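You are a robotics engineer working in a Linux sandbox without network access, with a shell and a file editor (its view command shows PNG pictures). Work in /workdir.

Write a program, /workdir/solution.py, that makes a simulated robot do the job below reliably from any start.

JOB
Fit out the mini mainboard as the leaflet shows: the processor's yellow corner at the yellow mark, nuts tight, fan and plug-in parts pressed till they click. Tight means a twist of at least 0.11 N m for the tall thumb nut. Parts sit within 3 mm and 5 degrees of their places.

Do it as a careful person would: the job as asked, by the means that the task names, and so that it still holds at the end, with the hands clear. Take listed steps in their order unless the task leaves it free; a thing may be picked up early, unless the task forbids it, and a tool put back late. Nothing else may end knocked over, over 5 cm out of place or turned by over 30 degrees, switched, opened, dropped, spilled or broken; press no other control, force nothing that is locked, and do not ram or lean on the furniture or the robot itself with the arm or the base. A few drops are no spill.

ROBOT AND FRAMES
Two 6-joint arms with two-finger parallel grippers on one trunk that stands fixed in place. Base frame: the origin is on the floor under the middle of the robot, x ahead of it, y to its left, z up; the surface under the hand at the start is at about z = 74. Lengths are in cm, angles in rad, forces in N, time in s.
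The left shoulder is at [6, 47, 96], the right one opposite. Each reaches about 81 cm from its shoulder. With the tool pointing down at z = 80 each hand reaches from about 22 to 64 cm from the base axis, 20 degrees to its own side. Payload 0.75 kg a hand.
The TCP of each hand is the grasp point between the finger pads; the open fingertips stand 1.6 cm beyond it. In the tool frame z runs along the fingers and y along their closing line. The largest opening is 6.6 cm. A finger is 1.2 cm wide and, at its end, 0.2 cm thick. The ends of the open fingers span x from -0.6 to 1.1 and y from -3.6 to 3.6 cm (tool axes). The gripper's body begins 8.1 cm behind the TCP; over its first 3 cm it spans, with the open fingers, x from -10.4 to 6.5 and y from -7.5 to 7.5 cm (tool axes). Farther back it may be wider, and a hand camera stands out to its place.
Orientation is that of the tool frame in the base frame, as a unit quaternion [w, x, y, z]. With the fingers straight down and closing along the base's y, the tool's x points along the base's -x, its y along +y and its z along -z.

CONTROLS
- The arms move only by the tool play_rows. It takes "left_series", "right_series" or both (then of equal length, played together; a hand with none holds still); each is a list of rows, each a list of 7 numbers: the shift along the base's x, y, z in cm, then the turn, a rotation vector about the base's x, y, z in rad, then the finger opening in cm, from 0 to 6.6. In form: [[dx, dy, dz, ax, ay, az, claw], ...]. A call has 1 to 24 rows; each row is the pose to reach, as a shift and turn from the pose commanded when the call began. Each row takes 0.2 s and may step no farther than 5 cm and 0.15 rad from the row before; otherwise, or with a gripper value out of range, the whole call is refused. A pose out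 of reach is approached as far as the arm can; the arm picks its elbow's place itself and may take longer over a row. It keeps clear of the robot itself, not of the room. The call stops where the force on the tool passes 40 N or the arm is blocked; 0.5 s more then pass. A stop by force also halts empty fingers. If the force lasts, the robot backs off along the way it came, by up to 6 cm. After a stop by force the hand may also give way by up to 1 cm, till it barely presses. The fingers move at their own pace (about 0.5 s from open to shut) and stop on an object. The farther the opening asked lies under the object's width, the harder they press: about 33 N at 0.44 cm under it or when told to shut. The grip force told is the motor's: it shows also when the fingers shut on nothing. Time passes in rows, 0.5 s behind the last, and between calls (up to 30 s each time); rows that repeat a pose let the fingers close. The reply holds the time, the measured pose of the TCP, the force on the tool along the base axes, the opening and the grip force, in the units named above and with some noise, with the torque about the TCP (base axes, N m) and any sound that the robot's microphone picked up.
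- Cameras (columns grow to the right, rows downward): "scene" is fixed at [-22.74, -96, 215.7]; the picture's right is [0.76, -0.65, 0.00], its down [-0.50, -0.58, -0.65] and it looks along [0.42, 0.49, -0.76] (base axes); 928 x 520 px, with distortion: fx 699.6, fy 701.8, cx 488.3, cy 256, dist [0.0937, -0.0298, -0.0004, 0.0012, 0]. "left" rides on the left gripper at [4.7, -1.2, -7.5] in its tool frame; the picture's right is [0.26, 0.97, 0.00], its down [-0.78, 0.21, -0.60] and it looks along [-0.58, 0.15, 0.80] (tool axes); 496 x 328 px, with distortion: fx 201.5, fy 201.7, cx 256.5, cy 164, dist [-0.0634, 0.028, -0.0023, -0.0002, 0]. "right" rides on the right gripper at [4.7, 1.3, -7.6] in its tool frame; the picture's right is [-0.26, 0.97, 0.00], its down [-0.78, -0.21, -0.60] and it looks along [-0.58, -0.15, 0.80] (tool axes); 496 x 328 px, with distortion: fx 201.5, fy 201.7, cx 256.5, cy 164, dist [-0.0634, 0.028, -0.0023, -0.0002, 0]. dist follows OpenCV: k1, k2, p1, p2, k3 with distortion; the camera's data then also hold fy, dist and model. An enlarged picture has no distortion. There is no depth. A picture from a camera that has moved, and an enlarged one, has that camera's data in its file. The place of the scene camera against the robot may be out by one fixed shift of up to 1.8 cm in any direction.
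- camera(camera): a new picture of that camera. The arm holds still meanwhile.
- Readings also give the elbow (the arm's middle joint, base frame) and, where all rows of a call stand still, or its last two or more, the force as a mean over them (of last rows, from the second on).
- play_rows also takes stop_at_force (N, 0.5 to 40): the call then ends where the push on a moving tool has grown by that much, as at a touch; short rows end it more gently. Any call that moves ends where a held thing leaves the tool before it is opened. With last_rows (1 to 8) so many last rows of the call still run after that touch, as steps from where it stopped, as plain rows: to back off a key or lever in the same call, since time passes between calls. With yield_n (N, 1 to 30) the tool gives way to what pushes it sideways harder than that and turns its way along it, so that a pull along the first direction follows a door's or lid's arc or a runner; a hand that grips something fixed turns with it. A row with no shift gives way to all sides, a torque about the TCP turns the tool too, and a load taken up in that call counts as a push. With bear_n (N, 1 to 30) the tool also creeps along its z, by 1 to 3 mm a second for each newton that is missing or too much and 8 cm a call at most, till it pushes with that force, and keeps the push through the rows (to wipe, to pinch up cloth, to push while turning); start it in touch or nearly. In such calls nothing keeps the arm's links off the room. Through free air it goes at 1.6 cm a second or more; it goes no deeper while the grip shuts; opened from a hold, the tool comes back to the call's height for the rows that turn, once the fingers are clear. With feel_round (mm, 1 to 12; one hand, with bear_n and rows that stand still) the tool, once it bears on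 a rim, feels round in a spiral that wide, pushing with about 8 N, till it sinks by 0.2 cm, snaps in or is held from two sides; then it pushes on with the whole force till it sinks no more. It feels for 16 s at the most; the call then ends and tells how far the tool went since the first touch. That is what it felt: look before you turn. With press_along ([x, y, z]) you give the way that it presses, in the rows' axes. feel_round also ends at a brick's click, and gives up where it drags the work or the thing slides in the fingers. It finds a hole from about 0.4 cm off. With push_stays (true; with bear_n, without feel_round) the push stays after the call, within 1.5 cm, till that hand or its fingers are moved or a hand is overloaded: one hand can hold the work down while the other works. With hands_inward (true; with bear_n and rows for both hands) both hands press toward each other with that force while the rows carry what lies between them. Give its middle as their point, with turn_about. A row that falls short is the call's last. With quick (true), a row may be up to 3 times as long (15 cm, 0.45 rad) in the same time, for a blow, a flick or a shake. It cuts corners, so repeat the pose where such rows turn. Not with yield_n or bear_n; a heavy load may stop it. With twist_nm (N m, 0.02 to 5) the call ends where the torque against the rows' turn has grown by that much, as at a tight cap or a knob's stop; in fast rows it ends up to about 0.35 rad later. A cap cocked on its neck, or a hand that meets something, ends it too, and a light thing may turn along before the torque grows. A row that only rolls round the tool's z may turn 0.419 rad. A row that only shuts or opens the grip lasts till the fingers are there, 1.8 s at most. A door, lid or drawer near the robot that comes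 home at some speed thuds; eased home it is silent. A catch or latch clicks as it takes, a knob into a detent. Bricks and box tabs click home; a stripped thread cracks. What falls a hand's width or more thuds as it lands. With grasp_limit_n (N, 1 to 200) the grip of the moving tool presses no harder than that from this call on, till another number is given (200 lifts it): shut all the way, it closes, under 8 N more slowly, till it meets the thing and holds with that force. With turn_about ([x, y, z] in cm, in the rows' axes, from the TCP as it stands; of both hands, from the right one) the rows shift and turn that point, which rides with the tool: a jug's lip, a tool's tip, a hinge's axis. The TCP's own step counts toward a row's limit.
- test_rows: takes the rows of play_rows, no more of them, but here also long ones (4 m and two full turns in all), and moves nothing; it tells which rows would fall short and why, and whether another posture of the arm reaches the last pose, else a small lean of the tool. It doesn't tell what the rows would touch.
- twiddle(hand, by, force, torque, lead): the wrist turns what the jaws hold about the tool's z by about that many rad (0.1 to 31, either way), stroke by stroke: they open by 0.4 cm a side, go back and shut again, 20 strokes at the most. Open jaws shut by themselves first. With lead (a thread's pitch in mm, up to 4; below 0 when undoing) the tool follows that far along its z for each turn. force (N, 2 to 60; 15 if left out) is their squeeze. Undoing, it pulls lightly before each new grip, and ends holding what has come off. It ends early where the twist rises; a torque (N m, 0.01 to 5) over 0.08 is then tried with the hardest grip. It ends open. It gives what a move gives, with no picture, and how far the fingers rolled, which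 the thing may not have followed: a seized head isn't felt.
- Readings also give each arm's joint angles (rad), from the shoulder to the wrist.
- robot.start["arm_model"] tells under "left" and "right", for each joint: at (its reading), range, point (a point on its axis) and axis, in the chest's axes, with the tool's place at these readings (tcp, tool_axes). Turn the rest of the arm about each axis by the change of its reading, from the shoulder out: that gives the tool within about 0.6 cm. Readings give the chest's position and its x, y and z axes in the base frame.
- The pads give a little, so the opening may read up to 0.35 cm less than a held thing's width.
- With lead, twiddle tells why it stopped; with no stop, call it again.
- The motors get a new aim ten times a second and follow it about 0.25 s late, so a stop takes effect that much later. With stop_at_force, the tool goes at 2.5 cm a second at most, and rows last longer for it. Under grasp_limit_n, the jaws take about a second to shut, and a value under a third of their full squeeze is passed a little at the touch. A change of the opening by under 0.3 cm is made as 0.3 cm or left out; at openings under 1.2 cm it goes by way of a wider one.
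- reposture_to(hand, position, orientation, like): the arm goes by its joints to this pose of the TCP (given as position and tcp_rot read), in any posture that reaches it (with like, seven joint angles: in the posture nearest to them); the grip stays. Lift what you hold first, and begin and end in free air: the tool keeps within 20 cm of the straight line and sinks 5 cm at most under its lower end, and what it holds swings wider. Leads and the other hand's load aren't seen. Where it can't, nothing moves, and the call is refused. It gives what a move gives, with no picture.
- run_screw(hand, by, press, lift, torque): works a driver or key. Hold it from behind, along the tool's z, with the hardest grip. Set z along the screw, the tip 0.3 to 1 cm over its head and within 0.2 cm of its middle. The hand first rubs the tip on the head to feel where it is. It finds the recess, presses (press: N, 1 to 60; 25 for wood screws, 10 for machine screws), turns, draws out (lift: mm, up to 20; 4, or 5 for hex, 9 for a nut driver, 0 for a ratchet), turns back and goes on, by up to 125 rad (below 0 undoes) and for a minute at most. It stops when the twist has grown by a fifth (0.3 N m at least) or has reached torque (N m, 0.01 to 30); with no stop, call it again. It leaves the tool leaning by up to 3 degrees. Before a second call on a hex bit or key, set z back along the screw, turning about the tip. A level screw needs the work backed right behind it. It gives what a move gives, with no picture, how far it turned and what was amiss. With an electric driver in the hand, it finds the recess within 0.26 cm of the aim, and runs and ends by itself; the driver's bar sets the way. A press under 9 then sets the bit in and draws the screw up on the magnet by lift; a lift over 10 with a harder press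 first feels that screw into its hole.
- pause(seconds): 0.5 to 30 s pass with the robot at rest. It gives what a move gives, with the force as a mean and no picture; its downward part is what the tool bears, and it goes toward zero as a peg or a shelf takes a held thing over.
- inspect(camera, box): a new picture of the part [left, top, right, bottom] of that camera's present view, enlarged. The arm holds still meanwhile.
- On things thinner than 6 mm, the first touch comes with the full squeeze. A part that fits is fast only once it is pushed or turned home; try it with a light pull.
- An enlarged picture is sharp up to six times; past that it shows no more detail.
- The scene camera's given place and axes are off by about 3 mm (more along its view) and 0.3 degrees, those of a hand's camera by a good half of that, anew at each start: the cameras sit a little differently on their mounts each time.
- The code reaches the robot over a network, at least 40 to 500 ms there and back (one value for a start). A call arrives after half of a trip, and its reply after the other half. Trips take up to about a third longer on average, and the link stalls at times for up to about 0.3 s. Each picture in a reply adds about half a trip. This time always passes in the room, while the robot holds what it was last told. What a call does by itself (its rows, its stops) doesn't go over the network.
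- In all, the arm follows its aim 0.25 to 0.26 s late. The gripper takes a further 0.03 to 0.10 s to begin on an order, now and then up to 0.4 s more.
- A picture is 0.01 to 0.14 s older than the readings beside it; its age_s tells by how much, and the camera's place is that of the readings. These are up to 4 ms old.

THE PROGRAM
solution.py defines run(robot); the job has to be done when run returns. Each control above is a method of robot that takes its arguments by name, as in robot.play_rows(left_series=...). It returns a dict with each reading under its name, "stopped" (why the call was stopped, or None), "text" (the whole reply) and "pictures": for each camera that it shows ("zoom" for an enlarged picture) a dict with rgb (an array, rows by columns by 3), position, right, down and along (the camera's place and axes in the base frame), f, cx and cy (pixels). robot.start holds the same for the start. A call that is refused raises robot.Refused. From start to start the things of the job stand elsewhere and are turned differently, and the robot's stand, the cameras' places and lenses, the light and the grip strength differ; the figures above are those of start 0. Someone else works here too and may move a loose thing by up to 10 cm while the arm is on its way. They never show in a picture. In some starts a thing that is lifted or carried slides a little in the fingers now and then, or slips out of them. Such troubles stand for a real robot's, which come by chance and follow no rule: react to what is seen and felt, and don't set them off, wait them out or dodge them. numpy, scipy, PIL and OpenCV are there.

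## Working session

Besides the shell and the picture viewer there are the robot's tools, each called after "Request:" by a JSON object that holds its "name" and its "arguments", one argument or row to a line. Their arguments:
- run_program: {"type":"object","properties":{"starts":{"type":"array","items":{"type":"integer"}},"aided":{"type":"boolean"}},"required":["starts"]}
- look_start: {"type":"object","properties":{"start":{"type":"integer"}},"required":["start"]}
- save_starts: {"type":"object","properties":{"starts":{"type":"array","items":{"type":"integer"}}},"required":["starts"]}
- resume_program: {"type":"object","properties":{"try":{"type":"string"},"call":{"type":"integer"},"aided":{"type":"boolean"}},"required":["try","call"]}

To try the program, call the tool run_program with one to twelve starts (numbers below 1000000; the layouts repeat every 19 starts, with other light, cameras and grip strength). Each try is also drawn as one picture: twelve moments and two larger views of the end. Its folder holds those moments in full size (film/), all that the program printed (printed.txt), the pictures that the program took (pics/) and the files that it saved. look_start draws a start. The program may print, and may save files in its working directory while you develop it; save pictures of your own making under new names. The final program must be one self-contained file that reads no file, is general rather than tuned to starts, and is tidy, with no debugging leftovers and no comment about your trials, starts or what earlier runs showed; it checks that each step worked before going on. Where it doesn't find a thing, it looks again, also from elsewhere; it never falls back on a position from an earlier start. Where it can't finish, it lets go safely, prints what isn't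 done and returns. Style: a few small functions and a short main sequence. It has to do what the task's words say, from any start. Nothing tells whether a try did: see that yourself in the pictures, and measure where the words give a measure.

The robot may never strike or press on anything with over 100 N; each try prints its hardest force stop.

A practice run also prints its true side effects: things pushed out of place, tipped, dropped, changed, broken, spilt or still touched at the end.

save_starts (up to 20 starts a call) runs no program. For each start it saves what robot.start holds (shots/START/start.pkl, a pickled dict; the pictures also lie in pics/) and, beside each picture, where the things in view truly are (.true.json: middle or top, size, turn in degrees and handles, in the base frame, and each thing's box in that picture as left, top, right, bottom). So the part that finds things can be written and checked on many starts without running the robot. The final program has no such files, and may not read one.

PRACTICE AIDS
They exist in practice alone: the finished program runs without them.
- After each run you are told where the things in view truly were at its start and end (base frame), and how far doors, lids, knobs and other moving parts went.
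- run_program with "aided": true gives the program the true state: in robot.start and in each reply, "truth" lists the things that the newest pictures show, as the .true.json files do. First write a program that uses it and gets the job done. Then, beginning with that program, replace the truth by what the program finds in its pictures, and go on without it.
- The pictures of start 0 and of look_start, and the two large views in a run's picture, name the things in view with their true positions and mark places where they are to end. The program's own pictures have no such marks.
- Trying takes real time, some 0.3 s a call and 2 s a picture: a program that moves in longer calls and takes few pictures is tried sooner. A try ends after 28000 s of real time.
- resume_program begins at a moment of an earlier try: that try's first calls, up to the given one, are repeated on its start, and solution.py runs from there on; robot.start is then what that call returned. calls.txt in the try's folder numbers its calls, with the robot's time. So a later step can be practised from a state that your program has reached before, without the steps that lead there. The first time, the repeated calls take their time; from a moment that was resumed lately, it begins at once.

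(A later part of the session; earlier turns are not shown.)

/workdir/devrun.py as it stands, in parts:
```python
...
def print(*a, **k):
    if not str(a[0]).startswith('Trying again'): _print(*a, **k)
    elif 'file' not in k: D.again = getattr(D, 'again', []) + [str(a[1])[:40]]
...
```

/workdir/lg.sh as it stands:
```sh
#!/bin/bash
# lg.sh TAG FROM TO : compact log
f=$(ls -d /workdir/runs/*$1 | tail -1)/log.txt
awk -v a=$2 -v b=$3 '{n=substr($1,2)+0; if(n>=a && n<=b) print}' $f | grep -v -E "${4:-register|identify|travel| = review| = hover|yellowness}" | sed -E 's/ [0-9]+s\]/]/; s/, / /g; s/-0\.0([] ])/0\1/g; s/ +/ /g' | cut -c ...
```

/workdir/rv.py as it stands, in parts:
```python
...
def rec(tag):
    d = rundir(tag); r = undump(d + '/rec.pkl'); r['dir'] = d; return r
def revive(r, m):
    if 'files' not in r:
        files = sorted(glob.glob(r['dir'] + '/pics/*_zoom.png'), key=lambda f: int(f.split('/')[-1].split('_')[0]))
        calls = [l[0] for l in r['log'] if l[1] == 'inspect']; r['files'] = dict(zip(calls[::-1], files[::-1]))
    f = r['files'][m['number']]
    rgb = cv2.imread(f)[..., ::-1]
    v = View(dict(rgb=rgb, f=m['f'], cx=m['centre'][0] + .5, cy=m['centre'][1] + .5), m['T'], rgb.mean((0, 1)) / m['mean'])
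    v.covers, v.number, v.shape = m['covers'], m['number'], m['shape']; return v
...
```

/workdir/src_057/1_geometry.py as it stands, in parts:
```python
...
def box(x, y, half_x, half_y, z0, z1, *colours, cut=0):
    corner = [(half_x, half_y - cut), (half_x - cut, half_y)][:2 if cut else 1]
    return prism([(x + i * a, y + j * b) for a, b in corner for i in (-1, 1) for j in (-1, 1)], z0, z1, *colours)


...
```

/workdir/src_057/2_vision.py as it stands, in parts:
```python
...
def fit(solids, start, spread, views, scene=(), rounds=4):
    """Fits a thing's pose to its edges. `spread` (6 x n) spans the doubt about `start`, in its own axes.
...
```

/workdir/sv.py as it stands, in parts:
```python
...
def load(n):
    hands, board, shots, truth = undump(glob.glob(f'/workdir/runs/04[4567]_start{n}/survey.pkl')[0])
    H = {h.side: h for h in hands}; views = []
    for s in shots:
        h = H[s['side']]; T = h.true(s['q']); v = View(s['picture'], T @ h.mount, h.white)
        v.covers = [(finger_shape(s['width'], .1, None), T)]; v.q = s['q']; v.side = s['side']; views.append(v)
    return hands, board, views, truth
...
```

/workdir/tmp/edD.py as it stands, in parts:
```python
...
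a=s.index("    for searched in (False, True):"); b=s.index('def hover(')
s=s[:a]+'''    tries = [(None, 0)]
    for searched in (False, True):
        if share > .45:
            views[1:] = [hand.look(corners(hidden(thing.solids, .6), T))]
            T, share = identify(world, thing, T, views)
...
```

```bash
cd /workdir; cat src/5_find.py; cat mv.py
```

```text
CELL = .4
UP, SIDE = np.zeros(3), Y * np.pi / 2
LIES = {  # turn, height, count and fold of the turns about the vertical; easy kinds and usual ways to lie come first
    'memory': [(UP, .6, 18, 2), (SIDE, 0, 36, 1)], 'peg rack': [(UP, 0, 24, 2)], 'memory rack': [(UP, 0, 16, 2)],
    'drive': [(UP, 0, 16, 2)], 'radio': [(UP, 0, 12, 2)], 'fan': [(UP, 0, 6, 4)], 'cooler': [(UP, 0, 16, 2)],
    'stand': [(UP, 0, 6, 4)], 'processor': [(UP, 0, 24, 1)], 'heat sink': [(UP, 0, 12, 2)],
    'spacer': [(UP, 0, 1, 1), (SIDE, 0, 6, 2)], 'nut': [(SIDE, 0, 20, 1), (UP, 0, 1, 1), (2 * SIDE, 0, 1, 1)]}
RACKS = {'memory': .6, 'processor': 1.4, 'nut': .74}  # how high parts rest on their racks
HINTS = {('memory', 'memory rack'): [pose((x, 0, -.6)) for x in (-2.1, 2.1)],
         ('stand', 'processor'): pose(Z * 1.4) @ turns(4), ('peg rack', 'nut'): [pose((0, y, .74)) for y in PEGS]}


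class Relief:
    """The heights of a scene on a fine grid: as they are, and widened by each of the margins."""
    ORIGIN, STEP, MARGINS = np.array([-10, -90]), .2, np.array([0, .2, .6, 1.2])

    def __init__(self, scene, floor=TABLE):
        self.heights = np.full((4, 550, 900), floor, np.float32)
        for solids, T in scene:
            for solid in solids:
                self.paint(solid, T)
        for k, cells in enumerate(np.rint(self.MARGINS / self.STEP).astype(int)):
            disc = cv2.getStructuringElement(cv2.MORPH_ELLIPSE, (2 * cells + 1,) * 2)
            self.heights[k] = cv2.dilate(self.heights[0], disc) + max(0, self.MARGINS[k] - .2)

    def cells(self, points):
        cell = np.rint((points[..., :2] - self.ORIGIN) / self.STEP).astype(int)
        return np.moveaxis(np.clip(cell, 0, np.array(self.heights.shape[1:]) - 1), -1, 0)

    def paint(self, solid, T):
        rows, columns = (np.arange(c.min(), c.max() + 1) for c in self.cells(apply(T, solid.corners)))
        normals = solid.planes[:, :3] @ T[:3, :3].T
        beyond = (grid(rows, columns) * self.STEP + self.ORIGIN) @ normals[:, :2].T + solid.planes[:, 3] - normals @ T[:3, 3]
        up = normals[:, 2] > -1e-6
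        z = (.05 - beyond) / np.where(up, np.maximum(normals[:, 2], 1e-6), normals[:, 2])
        top, patch = z[..., up].min(-1), (0, *np.ix_(rows, columns))
        self.heights[patch] = np.maximum(self.heights[patch], (top - .05) * (top > z[..., ~up].max(-1)))

    def at(self, points, margin=0):
        return self.heights[(margin, *self.cells(points))]

    def depth(self, poses, points, margins):
        """For each pose, how far the deepest of the points lies within things, or within its margin about them."""
        depths = [[]]
        for first in range(0, len(poses), 500):
            placed = points @ poses[first:first + 500, :3, :3].transpose(0, 2, 1) + poses[first:first + 500, None, :3, 3]
            depths.append((self.at(placed, margins) - placed[..., 2]).max(1))
        return np.concatenate(depths)


class Backdrop:
    """Knows where a view differs from the things that have been found so far."""

    def __init__(self, view, scene):
        self.view, self.shape = view, tuple((view.size[::-1] + 2) // 3)
        self.pixels = grid(*map(np.arange, self.shape)).reshape(-1, 2)[:, ::-1] * 3.
        self.far, self.expected = np.full(len(self.pixels), np.inf), np.full((len(self.pixels), 3), np.nan)
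        self.add([*scene, *view.covers])
        colours = view.rgb[::3, ::3].reshape(-1, 3)
        bare = (self.expected == 1).all(1) & (mismatch(colours, np.ones(3)) < .8)
        if bare.sum() > 500:
            view.rgb /= np.median(colours[bare], 0)
        light = np.log(view.rgb.mean(2) + .15)
        ripple = cv2.GaussianBlur(light, (0, 0), .7) - cv2.GaussianBlur(light, (0, 0), 2)
        self.rough = cv2.GaussianBlur(ripple ** 2, (0, 0), 1.5)[::3, ::3].ravel() / .06 ** 2
        self.seen = cv2.GaussianBlur(view.rgb, (0, 0), .7)[::3, ::3].reshape(-1, 3)
        self.seen[view.glare[::3, ::3].ravel()] = np.nan

    def add(self, scene):
        for solids, T in scene:
            if len(solids) < 3 or self.view.shows(corners(solids, T)).any():
                far, colour, _ = trace(self.view, self.pixels, [(solids, T)])
                nearer = far < self.far
                self.far[nearer], self.expected[nearer] = far[nearer], colour[nearer]

    def seek(self, solids, glare=.4):
        """Rates each pixel by how much better the colours of a thing would explain it."""
        palette = {shade for s in solids if s.colour
                   for shade in (s.colour, s.sides or s.colour, tuple(np.minimum(np.add(s.colour, glare), 1.5)))}
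        striking = self.rough + (np.maximum(self.seen.mean(1) - 1.2, 0) / .25) ** 2
        odd = np.minimum(mismatch(self.seen, self.expected) + striking * (self.expected == 1).all(1), 1)
        some = odd > .15
        miss = np.min([mismatch(self.seen[some], np.array(colour)) for colour in palette], 0)
        self.gain = np.where(np.isnan(odd), np.nan, -.3)
        self.gain[some] = odd[some] - np.minimum(1.5 * miss, 1.1) - .25


def vote(backdrops, points):
    """The mean rating of the points over all views that show them; sharp views count most."""
    total, count = np.zeros(points.shape[:-1]), np.full(points.shape[:-1], 8.)
    for b in backdrops:
        shown = b.view.shows(points)
        column, row = np.rint(b.view.project(points[shown]) / 3).astype(int).T
        cell, distance = row * b.shape[1] + column, np.linalg.norm(points[shown] - b.view.T[:3, 3], axis=1)
        weight = (np.isfinite(b.gain[cell]) & (distance < b.far[cell] + 1)) * (b.view.f / distance) ** 3
        total[shown] += np.nan_to_num(b.gain[cell]) * weight
        count[shown] += weight
    return total / count


def resting(solids, turn=(0, 0, 0), height=0):
    """The pose of a thing that is turned like this and has its middle over the origin."""
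    T = pose(turn=turn)
    return shifted(T, [*-middle(solids, T)[:2], height - corners(solids, T)[:, 2].min()])


def guesses(backdrops, solids, rests, seed):
    """Slides a thing's silhouette about the seed in each of the given poses. Gives the likeliest ones."""
    view = max((b.view for b in backdrops), key=lambda v: v.sharpness(seed[None])[0])
    size = np.ptp(corners(solids), axis=0).max()
    steps = np.linspace(-1, 1, 11) * (.8 + .2 * size)
    shifts = grid(steps, steps, [0]).reshape(-1, 1, 3)
    disc = CHANCE.uniform(-.75, .75, (1200, 2)) * size * view.f / np.linalg.norm(seed - view.T[:3, 3])
    found = []
    for rest in rests:
        T = shifted(rest, seed * (1, 1, 0) + Z * TABLE)
        pixels = view.project(middle(solids, T)) + disc
        far, colour, _ = trace(view, pixels, [(solids, T)])
        hit = np.flatnonzero(np.isfinite(colour[:, 0]))
        if len(hit):
            points = view.T[:3, 3] + view.rays(pixels[hit[:70]]) * far[hit[:70], None]
            worth = vote(backdrops, points + shifts).mean(1) * len(hit)
            found.append((worth.max(), shifted(T, shifts[worth.argmax(), 0])))
    return [T for worth, T in sorted(found, key=lambda f: -f[0]) if worth > 0][:3]


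def doubt_of(kind, T, shift, height):
    """How far a thing that rests at about this pose may be off it. Nuts lie at a slant, and memory leans in its slot."""
    solids, slant = SHAPES[kind], {'nut': .2, 'memory': .04}.get(kind, .01)
    return spread_about(T, pose(middle(solids, T)), (shift, shift, height + slant), (slant, slant, .1))


def bedded(kind, T):
    """The pose near T in which a thing rests flat on the bench, or on its rack."""
    solids, axis = SHAPES[kind], T[:3, 2]
    flat = unit(axis * ((0, 0, 1) if abs(axis[2]) > .7 else (1, 1, 0)))
    T = pose(middle(solids, T), np.cross(axis, flat)) @ shifted(T, -middle(solids, T))
    height = corners(solids, T)[:, 2].min() - TABLE
    return shifted(T, Z * (min(0, RACKS.get(kind, 0), key=lambda floor: abs(floor - height)) - height))


def by_fins(kind, T, share, views, scene):
    """A finned part also fits one fin aside of its place. Gives the best of the neighbouring fits."""
    starts = [T @ pose(way * FINS[kind]) for way in (-1, 1) if kind in FINS]
    return best([(T, share), *(fit(SHAPES[kind], start, np.repeat([.07, .015], 3), views, scene, 3) for start in starts)])


def fit_loose(kind, T, shift, views, scene):
    """Fits a loose thing freely and as resting flat. The latter is preferred, since one camera tells little of depth."""
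    T, share = by_fins(kind, *fit(SHAPES[kind], T, doubt_of(kind, T, shift, .25), views, scene, 4), views, scene)
    flat = bedded(kind, T)
    doubt = spread_about(flat, pose(middle(SHAPES[kind], flat)), (.2, .2, .06), (.01, .01, .03))
    flat, flat_share = fit(SHAPES[kind], flat, doubt, views, scene, 4)
    return (flat, flat_share) if flat_share > share - .07 else (T, share)


def refined(views, kind, T, scene):
    """Fits a thing in the views from the place that shows most of it, and if that fails, from the next best."""
    points, places, tries = corners(SHAPES[kind], T), {}, [(T, 0)]
    points = points[np.r_[points.argmin(0), points.argmax(0)]]
    for view in views:
        if view.shows(points).any():
            places.setdefault(view.place, []).append(view)
    for together in sorted(places.values(), key=lambda some: -np.max([v.sharpness(points) for v in some], 0).sum())[:2]:
        if tries[-1][1] < .7:
            tries.append(fit(SHAPES[kind], T, doubt_of(kind, T, .4, .1), together, scene, 5))
    return best(tries)


def find(backdrops, kind, area, scene, hints=()):
    """Looks for one more thing of a kind, first at the hinted poses. Gives its pose and how sure that is."""
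    solids, views, relief = SHAPES[kind], [b.view for b in backdrops], Relief(scene)
    size = np.sort(np.ptp(corners(solids), axis=0))
    for b in backdrops:
        b.seek(solids)
    points = area + Z * middle(solids, resting(solids, *LIES[kind][0][:2]))[2]
    points[..., 2] += np.minimum(relief.at(area) - TABLE, 1.4) * (size[2] < 6)
    heat = cv2.GaussianBlur(np.maximum(vote(backdrops, points), 0), (0, 0), size[1] * .3 / CELL)
    tries = [(None, 0)]

    def consider(T, handicap=0.):
        T, share = refined(views, kind, T, scene)
        buried = relief.at(middle(solids, T), 1) > middle(solids, T)[2] + .3
        tries.append((T, share - handicap - .5 * buried))

    for T in hints:
        if vote(backdrops, middle(solids, T)[None]) > -.1:
            consider(T)
    for _ in range(6):
        seed = points.reshape(-1, 3)[heat.argmax()]
        if heat.max() < .05 or best(tries)[1] > .75:
            break
        heat[np.linalg.norm(points - seed, axis=-1) < .6 * size[2] + .5] = 0
        near = [b for b in backdrops if b.view.shows(around(seed, size[2] * .3)).any()]
        support = np.median(relief.at(around(seed, 1), 1)) - TABLE
        for number, (turn, height, count, fold) in enumerate(LIES[kind]):
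            for floor in {height, max(height, support * (.3 < support < 7))}:
                for T in guesses(near, solids, turns(count, fold) @ resting(solids, turn, floor), seed):
                    consider(T, .2 * (number > 0))
    return best(tries)


def find_table(views):
    """The pose of the middle of the bench's front edge: the one that has grey within its edges and none outside."""
    origin, step = np.array([10, -80]), .25
    area = grid(np.arange(origin[0], 90, step), np.arange(origin[1], 80, step), [TABLE])[:, :, 0]
    total, count = 0, 1e-6
    for view in views:
        pixels = view.project(area)
        shown = view.inside(pixels, 2) & (pixels[..., 1] < .4 * view.size[1])
        total, count = total + shown * np.exp(-2 * mismatch(view.colours(pixels), np.ones(3))), count + shown
    grey = np.where(count > .5, total / count, .5)
    edge = np.array([(0, y, 1, 0) for y in np.linspace(-47, 47, 30)]
                    + [(x, side * TABLE_HALF, 0, -side) for x in np.linspace(2, 20, 10) for side in (-1, 1)])
    places, tries = grid(np.arange(15, 45, step), np.arange(-22, 22, step)).reshape(-1, 1, 2), []
    for yaw in np.linspace(-.05, .05, 11):
        worth = 0
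        for inward in (-2, -.5, .5, 2):
            probes = places + (edge[:, :2] + inward * edge[:, 2:]) @ spin(Z, yaw)[:2, :2].T
            worth += np.sign(inward) * grey[tuple(np.rint((probes - origin) / step).astype(int).T)].mean(0)
        tries.append((pose((*places[worth.argmax(), 0], TABLE), Z * yaw), worth.max()))
    return best(tries)[0]
# mv.py start:fit# ... -> tmp/a.png
exec(open('/workdir/rv.py').read().split("if __name__")[0])
import os
RUN=os.environ.get('RUN','050'); ims=[]; R={}
for a in sys.argv[1:]:
    s,k=a.split(':'); r=R.get(s) or R.setdefault(s,rec(f'{RUN}_start{s}')); f=r['fits'][int(k)]
    for m in f['views']:
        v=revive(r,m); im=draw(v,f['solids'] or v.shape,f['T'],f['scene'],float(os.environ.get('S',1)))
        cv2.putText(im,f"{s}#{k} {f['who'][0]} {m['number']} {f['share']:.2f}",(5,18),0,.55,(255,255,0),2); ims.append(im)
save(ims,'tmp/a.png',min(len(ims),int(os.environ.get('N',4))))
```

```bash
cd /workdir; export RUN=057; N=2 python3 mv.py 20:43 20:63; python3 -c "
from PIL import Image; im=Image.open('tmp/a.png'); print(im.size)"
```

```text
(992, 648)
```

View /workdir/tmp/a.png

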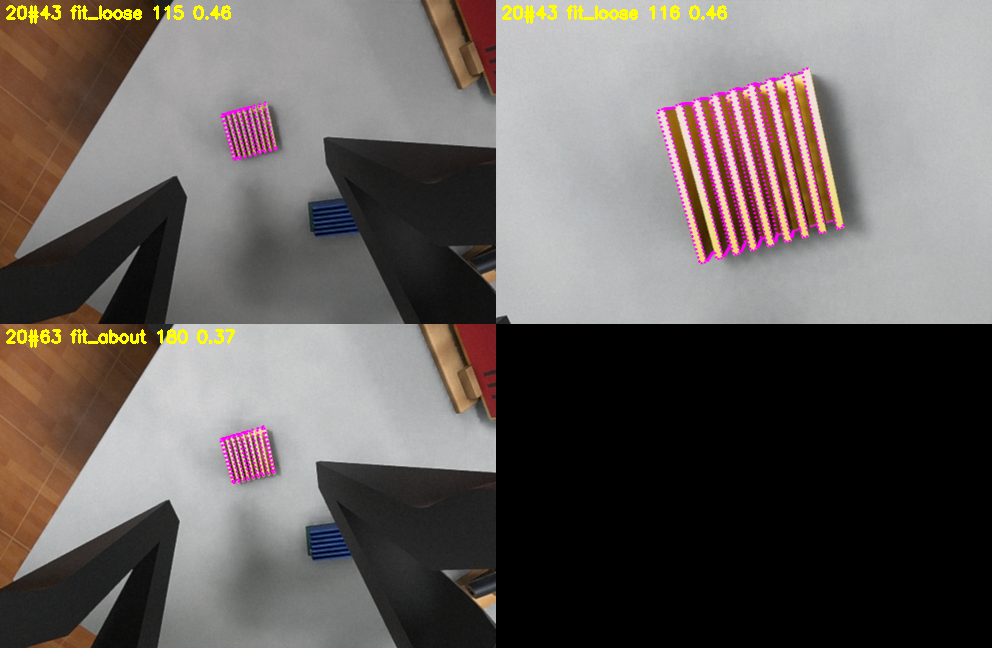

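```bash
cd /workdir; cat src/2_vision.py; cat rv.py | head -50
```

```text
class View:
    """An undistorted picture with the pose of its camera."""

    def __init__(self, picture, T, white=(150, 150, 150)):
        self.rgb = picture['rgb'].astype(np.float32) / np.float32(white)
        self.glare = picture['rgb'].min(2) > 238
        self.f, self.centre = picture['f'], np.array([picture['cx'], picture['cy']]) - 0.5
        self.size = np.array(self.rgb.shape[1::-1])
        self.T, self.place, self.covers = T, tuple(np.rint(T[:3, 3])), []

    def project(self, points):
        p = apply(inv(self.T), points)
        return p[..., :2] / np.maximum(p[..., 2:], 0.01) * self.f + self.centre

    def rays(self, pixels):
        return unit(np.c_[(pixels - self.centre) / self.f, np.ones(len(pixels))]) @ self.T[:3, :3].T

    def inside(self, pixels, margin=0):
        return ((pixels >= margin) & (pixels <= self.size - 1 - margin)).all(-1)

    def shows(self, points):
        return self.inside(self.project(points), 2)

    def sharpness(self, points):
        """Pixels per cm at each point, and none where it is out of view or behind a finger."""
        pixels, distance = self.project(points), np.linalg.norm(points - self.T[:3, 3], axis=1)
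        shown = self.inside(pixels, 8)
        return self.f / distance * (shown & (trace(self, pixels, self.covers)[0] > distance) if shown.any() else shown)

    def colours(self, pixels):
        return cv2.remap(self.rgb, pixels.astype(np.float32), None, cv2.INTER_LINEAR, borderMode=cv2.BORDER_REPLICATE)


def trace(view, pixels, scene):
    """Distance, expected colour (nan if unknown) and surface normal along the pixels' rays."""
    rays = view.rays(pixels)
    far = np.full(len(rays), np.inf)
    colour, normal = np.full((len(rays), 3), np.nan), np.zeros((len(rays), 3))
    for solids, T in scene:
        eye, ways = apply(inv(T), view.T[:3, 3]), rays @ T[:3, :3]
        for solid in solids:
            to = solid.middle - eye
            near = np.flatnonzero((ways @ to) ** 2 > to @ to - solid.radius ** 2)
            if not len(near):
                continue
            slope = ways[near] @ solid.planes[:, :3].T
            t = -(solid.planes[:, :3] @ eye + solid.planes[:, 3]) / (slope + 1e-12)
            entry = np.where(slope < 0, t, -np.inf)
            face, first = entry.argmax(1), entry.max(1)
            hit = (first > 0) & (first < np.where(slope < 0, np.inf, t).min(1)) & (first < far[near])
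            near, faces = near[hit], solid.planes[face[hit], :3] @ T[:3, :3].T
            far[near], normal[near] = first[hit], faces
            colour[near] = shade(solid, faces)
    return far, colour, normal


def shade(solid, normals):
    if solid.colour is None:
        return np.nan
    top = np.clip(normals[:, 2:], 0, 1)
    side = 0.7 * np.array(solid.colour) if solid.sides is None else np.array(solid.sides)
    return np.where(top > 0.95, solid.colour, top * solid.colour + (1 - top) * side)


def outline(view, solids, T, scene):
    """Points on the visible edges of a thing, their normals in the picture and the colours on both sides."""
    eye = apply(inv(T), view.T[:3, 3])
    rows = []
    for k, solid in enumerate(solids):
        a, b = solid.corners[solid.ends.T]
        facing = np.einsum('eij,ej->ei', solid.faces, eye - a) > 0
        sharp = (solid.faces[:, 0] * solid.faces[:, 1]).sum(1) < 0.6
        shown = np.flatnonzero((facing[:, 0] != facing[:, 1]) | facing.all(1) & sharp)
        step = 4 * np.linalg.norm(eye - solid.middle) / view.f
        count = np.ceil(np.linalg.norm(b - a, axis=1)[shown] / step).astype(int)
        edge = np.repeat(shown, count)
        part = np.concatenate([(np.arange(n) + 0.5) / n for n in count] + [[]])[:, None]
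        rows.append(np.c_[a[edge] + part * (b - a)[edge], unit(b - a)[edge], edge * 0 + k, solid.ends[edge], part])
    rows = np.vstack(rows)
    rows = rows[view.inside(view.project(apply(T, rows[:, :3])), 4)]
    points = apply(T, rows[:, :3])
    pixels = view.project(points)
    along = unit(view.project(apply(T, rows[:, :3] + 0.01 * rows[:, 3:6])) - pixels)
    across = along[:, ::-1] * (1, -1)
    probes = pixels + np.array([-0.1, 0.1, -1.5, 1.5])[:, None, None] * across
    far, colour, normal = trace(view, probes.reshape(-1, 2), [(solids, T), *scene, *view.covers])
    far, colour, normal = far.reshape(4, -1), colour.reshape(4, -1, 3), normal.reshape(4, -1, 3)
    depth = np.linalg.norm(points - view.T[:3, 3], axis=1)
    seen = np.abs(far[:2] - depth).min(0) < 0.03
    seen &= far[:2].min(0) > depth - 0.03
    clean = (np.abs(colour[:2] - colour[2:]).max((0, 2)) < 0.08)
    keep = seen & clean & (np.linalg.norm(colour[3] - colour[2], axis=1) > 0.1)
    return rows[keep], pixels[keep], across[keep], colour[2][keep], colour[3][keep]


def edge_scores(view, pixels, across, before, after, reach):
    """How well the picture matches each expected colour step, at shifts of -reach..reach pixels."""
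    shifts = np.arange(-reach - 3, reach + 3.1, 0.5)
    lines = pixels[:, None] + shifts[:, None] * across[:, None]
    aside = across[:, None, ::-1] * (1, -1)
    line = sum(view.colours(lines + s * aside) for s in (-1.2, 0, 1.2)) / 3
    step = (after - before)[:, None]
    size = np.linalg.norm(step, axis=2)
    slope = ((line[:, 8:-4] - line[:, 4:-8]) * step).sum(2) / size
    miss = mismatch(line[:, 1:-11], before[:, None], .9) + mismatch(line[:, 11:-1], after[:, None], .9)
    strength = np.maximum(slope, 0) / (0.3 * size + 0.05)
    return strength / (1 + strength) * 2 / (1 + miss) * view.inside(lines[:, 6:-6], 2), slope


def mismatch(seen, expected, shadow=.55):
    """Squared colour distance that forgives brightness more than hue, and darkness as far as `shadow` says."""
    d = np.log((seen + 0.15) / (expected + 0.15))
    light = d.mean(-1)
    return (light / np.where(light < 0, shadow, .55)) ** 2 + (((d - light[..., None]) / 0.35) ** 2).sum(-1)


def motion(view, T, points, across):
    """Pixels across each edge per unit of the thing's own shift and turn."""
    here = view.project(apply(T, points))
    return np.stack([((view.project(apply(nudged(T, d), points)) - here) * across).sum(1)
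                     for d in np.eye(6) * 1e-4], 1) * 1e4


def peaks(score, slope, reach):
    """Sub-pixel places of the edges along each line, with their scores."""
    left, mid, right = slope[:, :-2], slope[:, 1:-1], slope[:, 2:]
    top = (mid > left) & (mid >= right)
    place = np.arange(-reach + 0.5, reach, 0.5) + 0.25 * (right - left) / np.where(top, 2 * mid - left - right, 1)
    return np.where(top, place, 0), np.where(top, score[:, 1:-1], 0)


def scale(view, T, rows):
    """Pixels per cm at the edge points."""
    return view.f / np.linalg.norm(apply(T, rows[:, :3]) - view.T[:3, 3], axis=1)


def reliance(view, T, rows, across):
    """Weights of edge points. Those on one side of one solid share their error, so they share one vote."""
    group = rows[:, 6].astype(int) * 4 + np.rint(np.arctan2(*across.T) * 4 / np.pi).astype(int) % 4
    return 2 / (np.bincount(group)[group] + 12) / (.4 ** 2 + (.012 * scale(view, T, rows)) ** 2)


def fit(solids, start, spread, views, scene=(), rounds=4):
    """Fits a thing's pose to its edges. `spread` (6 x n) spans the doubt about `start`, in its own axes.

    Gives the pose and the share of its edges that were found."""
    spread = np.diag(spread) if np.ndim(spread) == 1 else spread
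    n = spread.shape[1]
    state, share = np.zeros(n), 0
    for turn in range(rounds):
        T = nudged(start, spread @ state)
        edges = [(view, *outline(view, solids or view.shape, T, scene)) for view in views]
        edges = [e for e in edges if len(e[1])]
        if sum(len(e[1]) for e in edges) < 12:
            return T, 0
        J = np.vstack([motion(view, T, rows[:, :3], across) for view, rows, _, across, *_ in edges]) @ spread
        trust = np.concatenate([reliance(view, T, rows, across) for view, rows, _, across, *_ in edges])
        slack = np.concatenate([np.maximum(.02 * scale(view, T, rows), 1) for view, rows, *_ in edges])[:, None]
        width = 0.35 ** turn
        reach = int(np.clip(3 * width * np.percentile(np.linalg.norm(J, axis=1), 80), 2 + 2 * slack.max(), 60))
        score, slope = map(np.vstack, zip(*[edge_scores(e[0], *e[2:], reach) for e in edges]))
        move = search(score, J, trust, state, width, reach) if turn < rounds - 1 else np.zeros(n)
        place, worth = peaks(score, slope, reach)
        for tolerance in (3, 2, 1.5, 1.5, 1.2, 1.2):
            miss = place - (J @ move)[:, None]
            weight = worth / (1 + (miss / tolerance / slack) ** 2) ** 2
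            chosen = np.arange(len(J)), weight.argmax(1)
            weight, miss = weight[chosen] * trust, miss[chosen]
            move += np.linalg.solve(J.T @ (J * weight[:, None]) + np.eye(n), J.T @ (weight * miss) - state - move)
        state = state + move
        share = np.average((np.abs(miss) < 1.5 * slack[:, 0]) & (worth[chosen] > 0.25), weights=trust)
    return nudged(start, spread @ state), share


def best(tries):
    return max(tries, key=lambda attempt: attempt[1])


def fit_about(solids, start, spread, views, scene, shifts):
    """Fits a thing from where it is thought to be and, if that finds too few of its edges, from shifted places too."""
    first = fit(solids, start, spread, views, scene, 5)
    others = [fit(solids, shifted(start, by), spread, views, scene, 5) for by in shifts if first[1] < .7]
    return best([first, *(other for other in others if other[1] > first[1] + .05)])


def search(score, J, trust, state, width, reach):
    """The move that lays most edge points on matching steps, by ever narrower random sampling."""
    chance = np.random.default_rng(0)
    some = chance.choice(len(J), 300, p=trust / trust.sum())
    score, J = score[some], J[some]
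    score = cv2.dilate(score.astype(np.float32), np.ones((1, 3)))
    moves = chance.normal(size=(1500, len(state))) * width
    moves[0] = 0
    for blur in (reach / 6, reach / 12, reach / 24, 0.3):
        soft = cv2.GaussianBlur(score, (0, 1), 2 * max(blur, 0.3), borderType=cv2.BORDER_CONSTANT)
        columns = np.clip(np.rint((moves @ J.T + reach) * 2).astype(int), 0, score.shape[1] - 1)
        worth = soft[np.arange(len(J)), columns].mean(1)
        worth *= 1 - 0.008 * ((state + moves) ** 2).sum(1)
        elite = moves[np.argsort(-worth)[:30]]
        sharpness = J.T @ J / len(J) / max(blur, 0.5) ** 2 + np.eye(len(state)) * 4 / width ** 2
        jumps = chance.normal(size=(900, len(state))) @ np.linalg.cholesky(np.linalg.inv(sharpness)).T
        moves = np.vstack([elite, np.repeat(elite, 30, 0) + jumps])
    return elite[0]
exec(open('/workdir/core.py').read()); exec(open('/workdir/devkit.py').read())
import glob, json, sys
def rundir(tag): return glob.glob(f'/workdir/runs/*{tag}')[-1] if '/' not in tag else tag
def rec(tag):
    d = rundir(tag); r = undump(d + '/rec.pkl'); r['dir'] = d; return r
def revive(r, m):
    if 'files' not in r:
        files = sorted(glob.glob(r['dir'] + '/pics/*_zoom.png'), key=lambda f: int(f.split('/')[-1].split('_')[0]))
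        calls = [l[0] for l in r['log'] if l[1] == 'inspect']; r['files'] = dict(zip(calls[::-1], files[::-1]))
    f = r['files'][m['number']]
    rgb = cv2.imread(f)[..., ::-1]
    v = View(dict(rgb=rgb, f=m['f'], cx=m['centre'][0] + .5, cy=m['centre'][1] + .5), m['T'], rgb.mean((0, 1)) / m['mean'])
    v.covers, v.number, v.shape = m['covers'], m['number'], m['shape']; return v
def show(r, ks, name='tmp/a.png', s=1.5, n=2, T=None):
    ims = []
    for k in ks:
        f = r['fits'][k]
        for m in f['views']:
            v = revive(r, m); im = draw(v, f['solids'] or v.shape, f['T'] if T is None else T, f['scene'], s)
            cv2.putText(im, f"#{k} {f['who'][0]} {f['kind']} {m['number']} {f['share']:.2f}", (5, 18), 0, .6, (255, 255, 0), 2); ims.append(im)
    save(ims, name, min(n, len(ims)))
exec('def free_mask' + open('/workdir/sv.py').read().split('def free_mask')[1])
def survey_views(r): return [revive(r, m) for m in [f for f in r['fits'] if f['who'][0] == 'furnish'][1]['views']]
if __name__ == '__main__' and len(sys.argv) > 2 and sys.argv[0].endswith('rv.py'):
    show(rec(sys.argv[1]), map(int, sys.argv[2:]))
```

```bash
cd /workdir; cat > t50.py <<'E'
exec(open('/workdir/rv.py').read().split("if __name__")[0])
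from multiprocessing import Pool
def hs(top, side=(.5,.35,.1)): return [box(0, 0, 1.3, 1.3, 0, .5, (.7, .5, .15), (.5, .38, .14))]+[box(x, 0, .06, 1.3, .5, 1.69, top, side) for x in np.linspace(-1.24, 1.24, 9)]
ALT=[hs((1.15,.9,.33)),hs((1.2,1.,.48)),hs((1.25,1.08,.62)),hs((1.3,1.17,.75))]
def job(d):
    try: r=rec(d)
    except Exception as e: return []
    out=[]
    fs=[(k,f) for k,f in enumerate(r['fits']) if f['kind']=='heat sink']
    for who in ('fit_about','fit_loose','inspect'):
        g=[(k,f) for k,f in fs if f['who'][0]==who]
        if who=='fit_about':
            groups=[[x for x in g if x[1]['who'][1]=='review'][:1],[x for x in g if x[1]['who'][1]=='fit_held'][:1]]
        elif who=='fit_loose': groups=[sorted([x for x in g if len(x[1]['views'])==2],key=lambda x:-x[1]['share'])[:1]]
        else: groups=[g[-1:]]
        for gg in groups:
            for k,f in gg:
                try: vs=[revive(r,m) for m in f['views']]
                except Exception: continue
                res=[fit(s,f['T'],f['spread'],vs,f['scene'],4) for s in ALT]
                out.append((d.split('/')[-1][-11:],f['who'][0]+'/'+f['who'][1],[x[1] for x in res],[np.linalg.norm((x[0]-res[0][0])[:2,3]) for x in res]))
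    return out
ds=sorted(glob.glob('runs/*055_*')+glob.glob('runs/*056_*')+glob.glob('runs/*057_*'))
with Pool(6) as p: R=sum(p.map(job,ds),[])
for who in sorted({x[1] for x in R}):
    S=np.array([x[2] for x in R if x[1]==who]); M=np.array([x[3] for x in R if x[1]==who])
    print(who,len(S)); print('  min',S.min(0).round(2),'p10',np.percentile(S,10,0).round(2),'med',np.median(S,0).round(2),'move max',M.max(0).round(3))
for x in R:
    if min(x[2])<.55: print(x[0],x[1],np.round(x[2],2))
E
nproc; time python3 t50.py
```

```text
2
fit_about/fit_held 22
  min [0.36 0.35 0.31 0.27] p10 [0.5  0.48 0.45 0.39] med [0.62 0.6  0.53 0.46] move max [0.   0.   0.   0.01]
fit_about/review 24
  min [0.39 0.43 0.38 0.35] p10 [0.52 0.59 0.74 0.68] med [0.91 0.91 0.89 0.83] move max [0.   0.32 0.33 0.33]
fit_loose/fetch 4
  min [0.74 0.83 0.77 0.71] p10 [0.77 0.83 0.79 0.74] med [0.86 0.85 0.83 0.8 ] move max [0.   0.   0.   0.01]
fit_loose/identify 20
  min [0.49 0.68 0.76 0.67] p10 [0.76 0.78 0.81 0.77] med [0.89 0.91 0.9  0.89] move max [0.   0.31 0.31 0.31]
inspect/click_in 22
  min [0.77 0.77 0.75 0.67] p10 [0.79 0.78 0.78 0.76] med [0.87 0.87 0.87 0.84] move max [0.   0.   0.01 0.01]
055_start76 fit_about/fit_held [0.64 0.61 0.55 0.51]
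055_start78 fit_about/fit_held [0.62 0.59 0.55 0.5 ]
055_start80 fit_about/fit_held [0.61 0.57 0.5  0.45]
055_start81 fit_about/fit_held [0.62 0.61 0.58 0.53]
055_start82 fit_about/fit_held [0.36 0.35 0.31 0.28]
055_start83 fit_about/fit_held [0.48 0.47 0.35 0.27]
055_start84 fit_about/fit_held [0.5  0.47 0.45 0.42]
055_start85 fit_about/review [0.55 0.57 0.56 0.53]
055_start85 fit_about/fit_held [0.6  0.55 0.48 0.42]
055_start86 fit_about/fit_held [0.75 0.69 0.6  0.54]
055_start87 fit_about/review [0.5  0.54 0.74 0.77]
055_start89 fit_about/review [0.47 0.43 0.38 0.35]
055_start89 fit_about/fit_held [0.64 0.61 0.55 0.5 ]
057_start20 fit_about/review [0.39 0.64 0.73 0.76]
057_start20 fit_loose/identify [0.49 0.68 0.76 0.81]
057_start24 fit_about/fit_held [0.52 0.52 0.49 0.45]
057_start26 fit_about/fit_held [0.67 0.65 0.54 0.4 ]
057_start28 fit_about/fit_held [0.56 0.53 0.48 0.41]
057_start31 fit_about/fit_held [0.59 0.55 0.51 0.48]
057_start34 fit_about/fit_held [0.58 0.55 0.47 0.39]
057_start40 fit_about/fit_held [0.65 0.59 0.51 0.45]
057_start59 fit_about/fit_held [0.65 0.62 0.51 0.42]
057_start78 fit_about/fit_held [0.72 0.67 0.56 0.48]
real	1m2.588s
user	2m2.006s
sys	0m1.425s
```

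```bash
cd /workdir; cat t48.py; python3 t48.py 057 | cut -c1-330 | head -20; python3 - <<'E'
import pickle,glob
s=pickle.load(open(glob.glob('/workdir/shots/*/start.pkl')[0],'rb'))
for j in s['arm_model']['right']['joints'] if 'joints' in s['arm_model']['right'] else s['arm_model']['right']: print(j if isinstance(j,str) else j['range'])
E
```

```text
exec(open('/workdir/rv.py').read().split("if __name__")[0])
import re
for d in sorted(sum([glob.glob(f'runs/{a}_start*') for a in sys.argv[1:]],[])):
    r=rec(d.split('/')[1]); o=[(l[0],re.search(r'row \d+: ([^;]*);',l[3]['text'])) for l in r['log'] if 'out of reach' in l[3].get('text','')]
    if o: print(d[5:],len(o),[(n,m and m[1][:16]) for n,m in o[:6]])
057_start26 4 [(221, 'joint 2 at its e'), (350, 'the arm is stret'), (363, 'the arm is stret'), (365, 'the arm is stret')]
057_start59 1 [(267, 'joint 2 at its e')]
at
range
point
axis
slides
tcp
tool_axes
```

```bash
cd /workdir; cat > t51.py <<'E'
exec(open('/workdir/rv.py').read().split("if __name__")[0])
import pickle
s=pickle.load(open(glob.glob('/workdir/shots/*/start.pkl')[0],'rb'))
print(s['arm_model']['right']['range'], s['arm_model']['left']['range'])
for tag,ns in (('057_start26',(221,350,363)),('057_start59',(267,))):
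    r=rec(tag)
    for l in r['log']:
        if l[0] in ns:
            t=[x for x in l[3]['text'].split('\n') if 'reach' in x]; print(l[0],t)
            side='left' if 'left_series' in l[2] else 'right'
            print('   q',l[3][side+'_joint angles'])
    for p in r['plays']:
        if p['n'] in ns: print(p['n'],p['who'],p['aim'].round(3),p['q'].round(3))
E
python3 t51.py
```

```text
[[-3.05433, 3.05433], [-1.81514, 1.22173], [0.0, 0.0], [0.03491, 3.10669], [-3.05433, 3.05433], [-1.8326, 2.19911], [-3.05433, 3.05433]] [[-3.05433, 3.05433], [-1.81514, 1.22173], [0.0, 0.0], [0.03491, 3.10669], [-3.05433, 3.05433], [-1.8326, 2.19911], [-3.05433, 3.05433]]
221 ['right hand out of reach, approached as far as the arm can: row 2 (row 2: joint 2 at its end (1 is at the shoulder); short by 0.9 cm and 0.017 rad)']
   q [0.988, 1.192, 0.0, 0.459, 0.059, 1.36, 2.578]
350 ['right hand out of reach, approached as far as the arm can: row 2 (row 2: the arm is stretched; short by 0.5 cm and 0.017 rad)']
   q [0.913, 1.114, 0.0, 0.265, 0.19, 1.518, -0.625]
363 ['right hand out of reach, approached as far as the arm can: row 1 (row 1: the arm is stretched; short by 1.5 cm and 0.105 rad)']
   q [0.929, 1.096, 0.0, 0.269, 0.204, 1.496, -0.641]
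350 travel [ 1.03  0.52  1.77 -0.49  0.65  1.33] [ 0.91  1.12  0.25  0.19  1.53 -0.62]
267 ['right hand out of reach, approached as far as the arm can: row 1 (row 1: joint 2 at its end (1 is at the shoulder); short by 0.5 cm and 0.0 rad)']
   q [0.939, 1.234, 0.0, 0.454, -0.485, 1.182, -2.04]
267 go [ 0.92  1.34  0.2  -0.46  1.29 -2.1 ] [ 0.94  1.23  0.45 -0.48  1.18 -2.04]
```

```bash
cd /workdir; ./lg.sh 057_start20 380 520 'register|identify|travel| = review| = hover|yellowness|settle|fit#|line_up' | cut -c1-150 | head -70
```

```text
[380] = fetch left
[380] put left False -> (True <50.48 7.53 75.50 y0 t0>)
[380] plug left memory <7.30 0.80 1.50 y0 t0>
[390] fingertips left -> [-0.003 -0.435 2.101]
[392] peck left <50.23 8.13 75.91 y0 t3> 0.070 <-0.00 -6.65 -0.00 y0 t0> -> [0.281 -0.07 0.445]
[392] tuck left <50.24 7.69 75.55 y0 t0> 0.070 -> False
[397] fingertips left -> [-0.017 -0.453 2.111]
[400] peck left <50.27 8.13 75.91 y0 t3> 0.085 <-0.00 -6.65 -0.00 y0 t0> -> [0.16 -0.012 0.171]
[402] push [0.015 -4.0 -6.002] moved [-0.03 -0.08 -0.06] [7.54 0.87 2.02] slant 2.9 read [3.2 0.3 6.1] HEARD
[403] push [0 0 -7.0] moved [-0.01 0.0 0.0] [7.53 0.87 2.02] slant 2.8 read [3.6 -3.4 6.9] HEARD
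[403] tuck left <50.27 7.69 75.55 y0 t0> 0.085 -> True
[407] misplacement () <50.29 7.70 75.61 y0 t0> <50.41 7.69 76.18 y-0 t2> -> (0.163 0.789)
[408] push [0 0 -12.0] moved [0.07 -0.02 -0.05] [7.5 0.8 2.02] slant 2.2 read [1.2 -1.3 11.1] 
[409] push [0 0 -17.0] moved [-0.02 0.01 -0.04] [7.47 0.81 1.98] slant 2.3 read [-0.4 0.6 16.5] 
[410] push [0 0 -21.0] moved [-0.02 0.0 -0.05] [7.47 0.82 1.93] slant 2.3 read [2.7 -3.9 17.6] 
[411] push [0 0 -25.0] moved [-0.06 -0.01 -0.23] [7.42 0.83 1.7] slant 2.6 read [2.9 -4.7 21.7] 
[411] press left (12 17 21 25) <50.40 7.67 79.80 y89 t29> -> False
[412] push [0 0 -5.0] moved [0.01 -0.02 -0.05] [7.43 0.8 1.65] slant 2.5 read [-2.1 -0.7 3.4] 
[412] fingertips left -> [-0.021 -0.425 2.038]
[417] fingertips left -> [-0.032 -0.478 1.807]
[427] peck left <50.28 8.12 75.93 y0 t3> 0.050 <-0.00 -6.65 -0.00 y0 t0> -> [0.04 -0.121 0.383]
[427] tuck left <50.28 7.68 75.56 y0 t0> 0.050 -> False
[432] fingertips left -> [-0.026 -0.477 1.76]
[440] peck left <50.24 8.10 75.96 y0 t3> 0.148 <-0.00 -6.65 -0.00 y0 t0> -> [-0.096 -0.063 0.311]
[440] tuck left <50.24 7.67 75.59 y0 t0> 0.148 -> False
[445] fingertips left -> [-0.019 -0.474 1.783]
[455] peck left <50.29 8.14 75.91 y0 t3> 0.062 <-0.00 -6.65 -0.00 y0 t0> -> [0.083 -0.021 0.315]
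[455] tuck left <50.29 7.70 75.55 y0 t0> 0.062 -> False
[460] fingertips left -> [-0.024 -0.476 1.771]
[469] peck left <50.18 8.12 75.91 y0 t3> 0.081 <-0.00 -6.65 -0.00 y0 t0> -> [0.156 -0.078 0.356]
[469] tuck left <50.18 7.69 75.54 y0 t0> 0.081 -> False
[474] fingertips left -> [-0.035 -0.453 1.792]
[484] peck left <50.24 8.14 75.94 y0 t3> 0.082 <-0.00 -6.65 -0.00 y0 t0> -> [-0.021 -0.305 0.349]
[484] tuck left <50.24 7.70 75.57 y0 t0> 0.082 -> False
[489] fingertips left -> [-0.028 -0.463 1.796]
[493] peck left <50.22 8.14 75.92 y0 t3> 0.113 <-0.00 -6.65 -0.00 y0 t0> -> [0.063 0.042 0.316]
[493] tuck left <50.23 7.71 75.55 y0 t0> 0.113 -> False
[493] !! plug Setback the memory didn't go in
[493] withdraw 
[494] push [0.0 0.0 0.0] moved [0.06 0.02 0.02] [7.37 1.31 2.23] slant 3.7 read [0.4 -0.2 -0.8] 
[495] push [0.0 0.0 0.0] moved [0.06 -0.01 0] read [0.7 -0.3 -0.6] 
[496] grip right 2.1 -> 2.11 0.1
[499] put left False -> (True <50.28 7.75 75.50 y0 t0>)
[499] plug left memory <7.30 0.80 1.50 y0 t0>
[508] fingertips left -> [-0.042 -0.449 1.834]
[516] peck left <50.27 8.19 75.93 y0 t3> 0.070 <-0.00 -6.65 -0.00 y0 t0> -> [0.112 -0.095 0.315]
[516] tuck left <50.28 7.75 75.56 y0 t0> 0.070 -> False
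```

```bash
cd /workdir; for s in 20 21 22 24 26 28 31 34 36 40 59 78; do echo "== $s"; ./lg.sh 057_start$s 0 9999 xxxx | awk '/ plug /{p=1} /click_in/{p=0} p' | grep -E 'peck|press |plug (left|right)|stands|!!' | sed -E 's/<[^>]*> //g; s/\[[0-9]+\] //; s/\(12 17 21 25\)//; s/(left|right) (0|-0)/\2/' | tr '\n' '|' | cut -c1-900; echo; done
```

```text
== 20
plug left memory <5.00 0.80 1.50 y0 t0>|peck 0.070 -> [-0.051 -0.02 0.001]|press left  -> True|plug left memory <7.30 0.80 1.50 y0 t0>|peck 0.070 -> [0.281 -0.07 0.445]|peck 0.085 -> [0.16 -0.012 0.171]|press left  -> False|peck 0.050 -> [0.04 -0.121 0.383]|peck 0.148 -> [-0.096 -0.063 0.311]|peck 0.062 -> [0.083 -0.021 0.315]|peck 0.081 -> [0.156 -0.078 0.356]|peck 0.082 -> [-0.021 -0.305 0.349]|peck 0.113 -> [0.063 0.042 0.316]|!! plug Setback the memory didn't go in|plug left memory <7.30 0.80 1.50 y0 t0>|peck 0.070 -> [0.112 -0.095 0.315]|peck 0.063 -> [0.06 -0.078 0.308]|peck 0.063 -> [-0.072 -0.116 0.324]|peck 0.093 -> [0.115 0.004 0.31]|peck 0.027 -> [0.159 -0.029 0.2]|press left  -> False|peck 0.071 -> [0.124 -0.297 0.373]|peck 0.005 -> [0.131 -0.2 0.367]|peck 0.135 -> [0.112 -0.067 0.222]|!! plug Setback the memory didn't go in|plug left memory <7.30 0.80 1.50 y0 t0>|peck 0.070 

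== 21
plug right memory <5.00 0.80 1.50 y180 t0>|peck 0.070 -> [-0.031 -0.112 0.031]|press right  -> True|plug right memory <7.30 0.80 1.50 y180 t0>|peck 0.070 -> [0.193 -0.004 0.35]|peck 0.049 -> [0.025 -0.119 0.122]|press right  -> True|

== 22
plug right memory <5.00 0.80 1.50 y180 t0>|peck 0.070 -> [-0.026 0.075 0.291]|press right  -> True|plug right memory <7.30 0.80 1.50 y180 t0>|peck 0.070 -> [0.195 0.197 0.413]|peck 0.084 -> [0.021 0.038 0.069]|press right  -> True|

== 24
plug right memory <5.00 0.80 1.50 y180 t0>|peck 0.070 -> [0.055 -0.021 0.052]|press right  -> True|plug right memory <7.30 0.80 1.50 y0 t0>|peck 0.070 -> [0.065 -0.084 0.015]|press right  -> True|

== 26
plug right memory <5.00 0.80 1.50 y0 t0>|peck 0.070 -> [-0.318 0.074 -0.014]|peck 0.061 -> [0.046 -0.019 -0.018]|press right  -> True|plug right memory <7.30 0.80 1.50 y180 t0>|!! peck Setback the memory didn't get to its place over the seat|plug right memory <7.30 0.80 1.50 y180 t0>|!! peck Setback the memory didn't get to its place over the seat|plug right memory <7.30 0.80 1.50 y180 t0>|peck 0.070 -> [0.002 0.14 0.82]|!! peck Setback the memory didn't get to its place over the seat|!! lay_down Setback the memory didn't get down to the bench|

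== 28
plug right memory <5.00 0.80 1.50 y0 t0>|peck 0.070 -> [0.03 0.013 0.279]|press right  -> True|plug right memory <7.30 0.80 1.50 y0 t0>|peck 0.070 -> [0.117 -0.007 0.332]|peck 0.053 -> [0.147 0.156 0.47]|peck 0.059 -> [0.065 -0.048 0.433]|peck 0.037 -> [0.183 0.269 0.339]|peck 0.089 -> [0.211 0.165 0.429]|peck -0.006 -> [0.196 0.259 0.332]|peck 0.104 -> [0.283 0.15 0.461]|peck 0.101 -> [0.058 -0.152 -0.056]|press right  -> True|

== 31
plug right memory <5.00 0.80 1.50 y180 t0>|peck 0.070 -> [0.052 0.024 0.159]|press right  -> True|!! hover Setback no memory was found|plug right memory <7.30 0.80 1.50 y180 t0>|peck 0.070 -> [0.051 0.057 0.088]|press right  -> True|

== 34
plug right memory <5.00 0.80 1.50 y180 t0>|peck 0.070 -> [0.07 0.091 -0.072]|press right  -> True|plug right memory <7.30 0.80 1.50 y180 t0>|peck 0.070 -> [0.117 0.053 0.157]|press right  -> True|

== 36
plug right memory <5.00 0.80 1.50 y180 t0>|peck 0.070 -> [0.066 0.022 0.007]|press right  -> True|plug right memory <7.30 0.80 1.50 y180 t0>|peck 0.070 -> [0.108 -0.407 0.046]|peck 0.092 -> [0.072 0.133 0.347]|peck 0.128 -> [0.001 -0.008 0.122]|press right  -> True|

== 40
plug right memory <5.00 0.80 1.50 y180 t0>|peck 0.070 -> [0.001 0.003 0.052]|press right  -> True|plug right memory <7.30 0.80 1.50 y180 t0>|peck 0.070 -> [0.04 -0.027 0.255]|press right  -> True|

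== 59
plug right memory <5.00 0.80 1.50 y180 t0>|peck 0.070 -> [0.276 -0.287 -0.035]|peck 0.077 -> [0.031 -0.28 -0.078]|peck -0.010 -> [0.145 -0.25 0.028]|peck 0.076 -> [0.044 -0.247 0.391]|peck 0.015 -> [-0.037 0.114 0.134]|!! peck Setback the memory didn't get to its place over the seat|plug right memory <5.00 0.80 1.50 y180 t0>|!! peck Setback the memory didn't get to its place over the seat|plug right memory <5.00 0.80 1.50 y180 t0>|!! peck Setback the memory didn't get to its place over the seat|plug right memory <7.30 0.80 1.50 y180 t0>|!! peck Setback the memory didn't get to its place over the seat|plug right memory <7.30 0.80 1.50 y180 t0>|!! peck Setback the memory didn't get to its place over the seat|plug right memory <7.30 0.80 1.50 y180 t0>|!! peck Setback the memory didn't get to its place over the seat|

== 78
plug right memory <5.00 0.80 1.50 y180 t0>|peck 0.070 -> [-0.025 -0.028 0.117]|press right  -> False|peck 0.093 -> [0.0 -0.024 0.106]|peck 0.028 -> [-0.017 0.04 0.107]|press right  -> False|peck 0.009 -> [0.203 -0.014 0.22]|peck 0.047 -> [0.071 -0.046 0.006]|peck 0.015 -> [0.121 0.025 0.242]|press right  -> True|plug right memory <7.30 0.80 1.50 y180 t0>|peck 0.070 -> [-0.03 -0.158 -0.029]|press right  -> True|
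```

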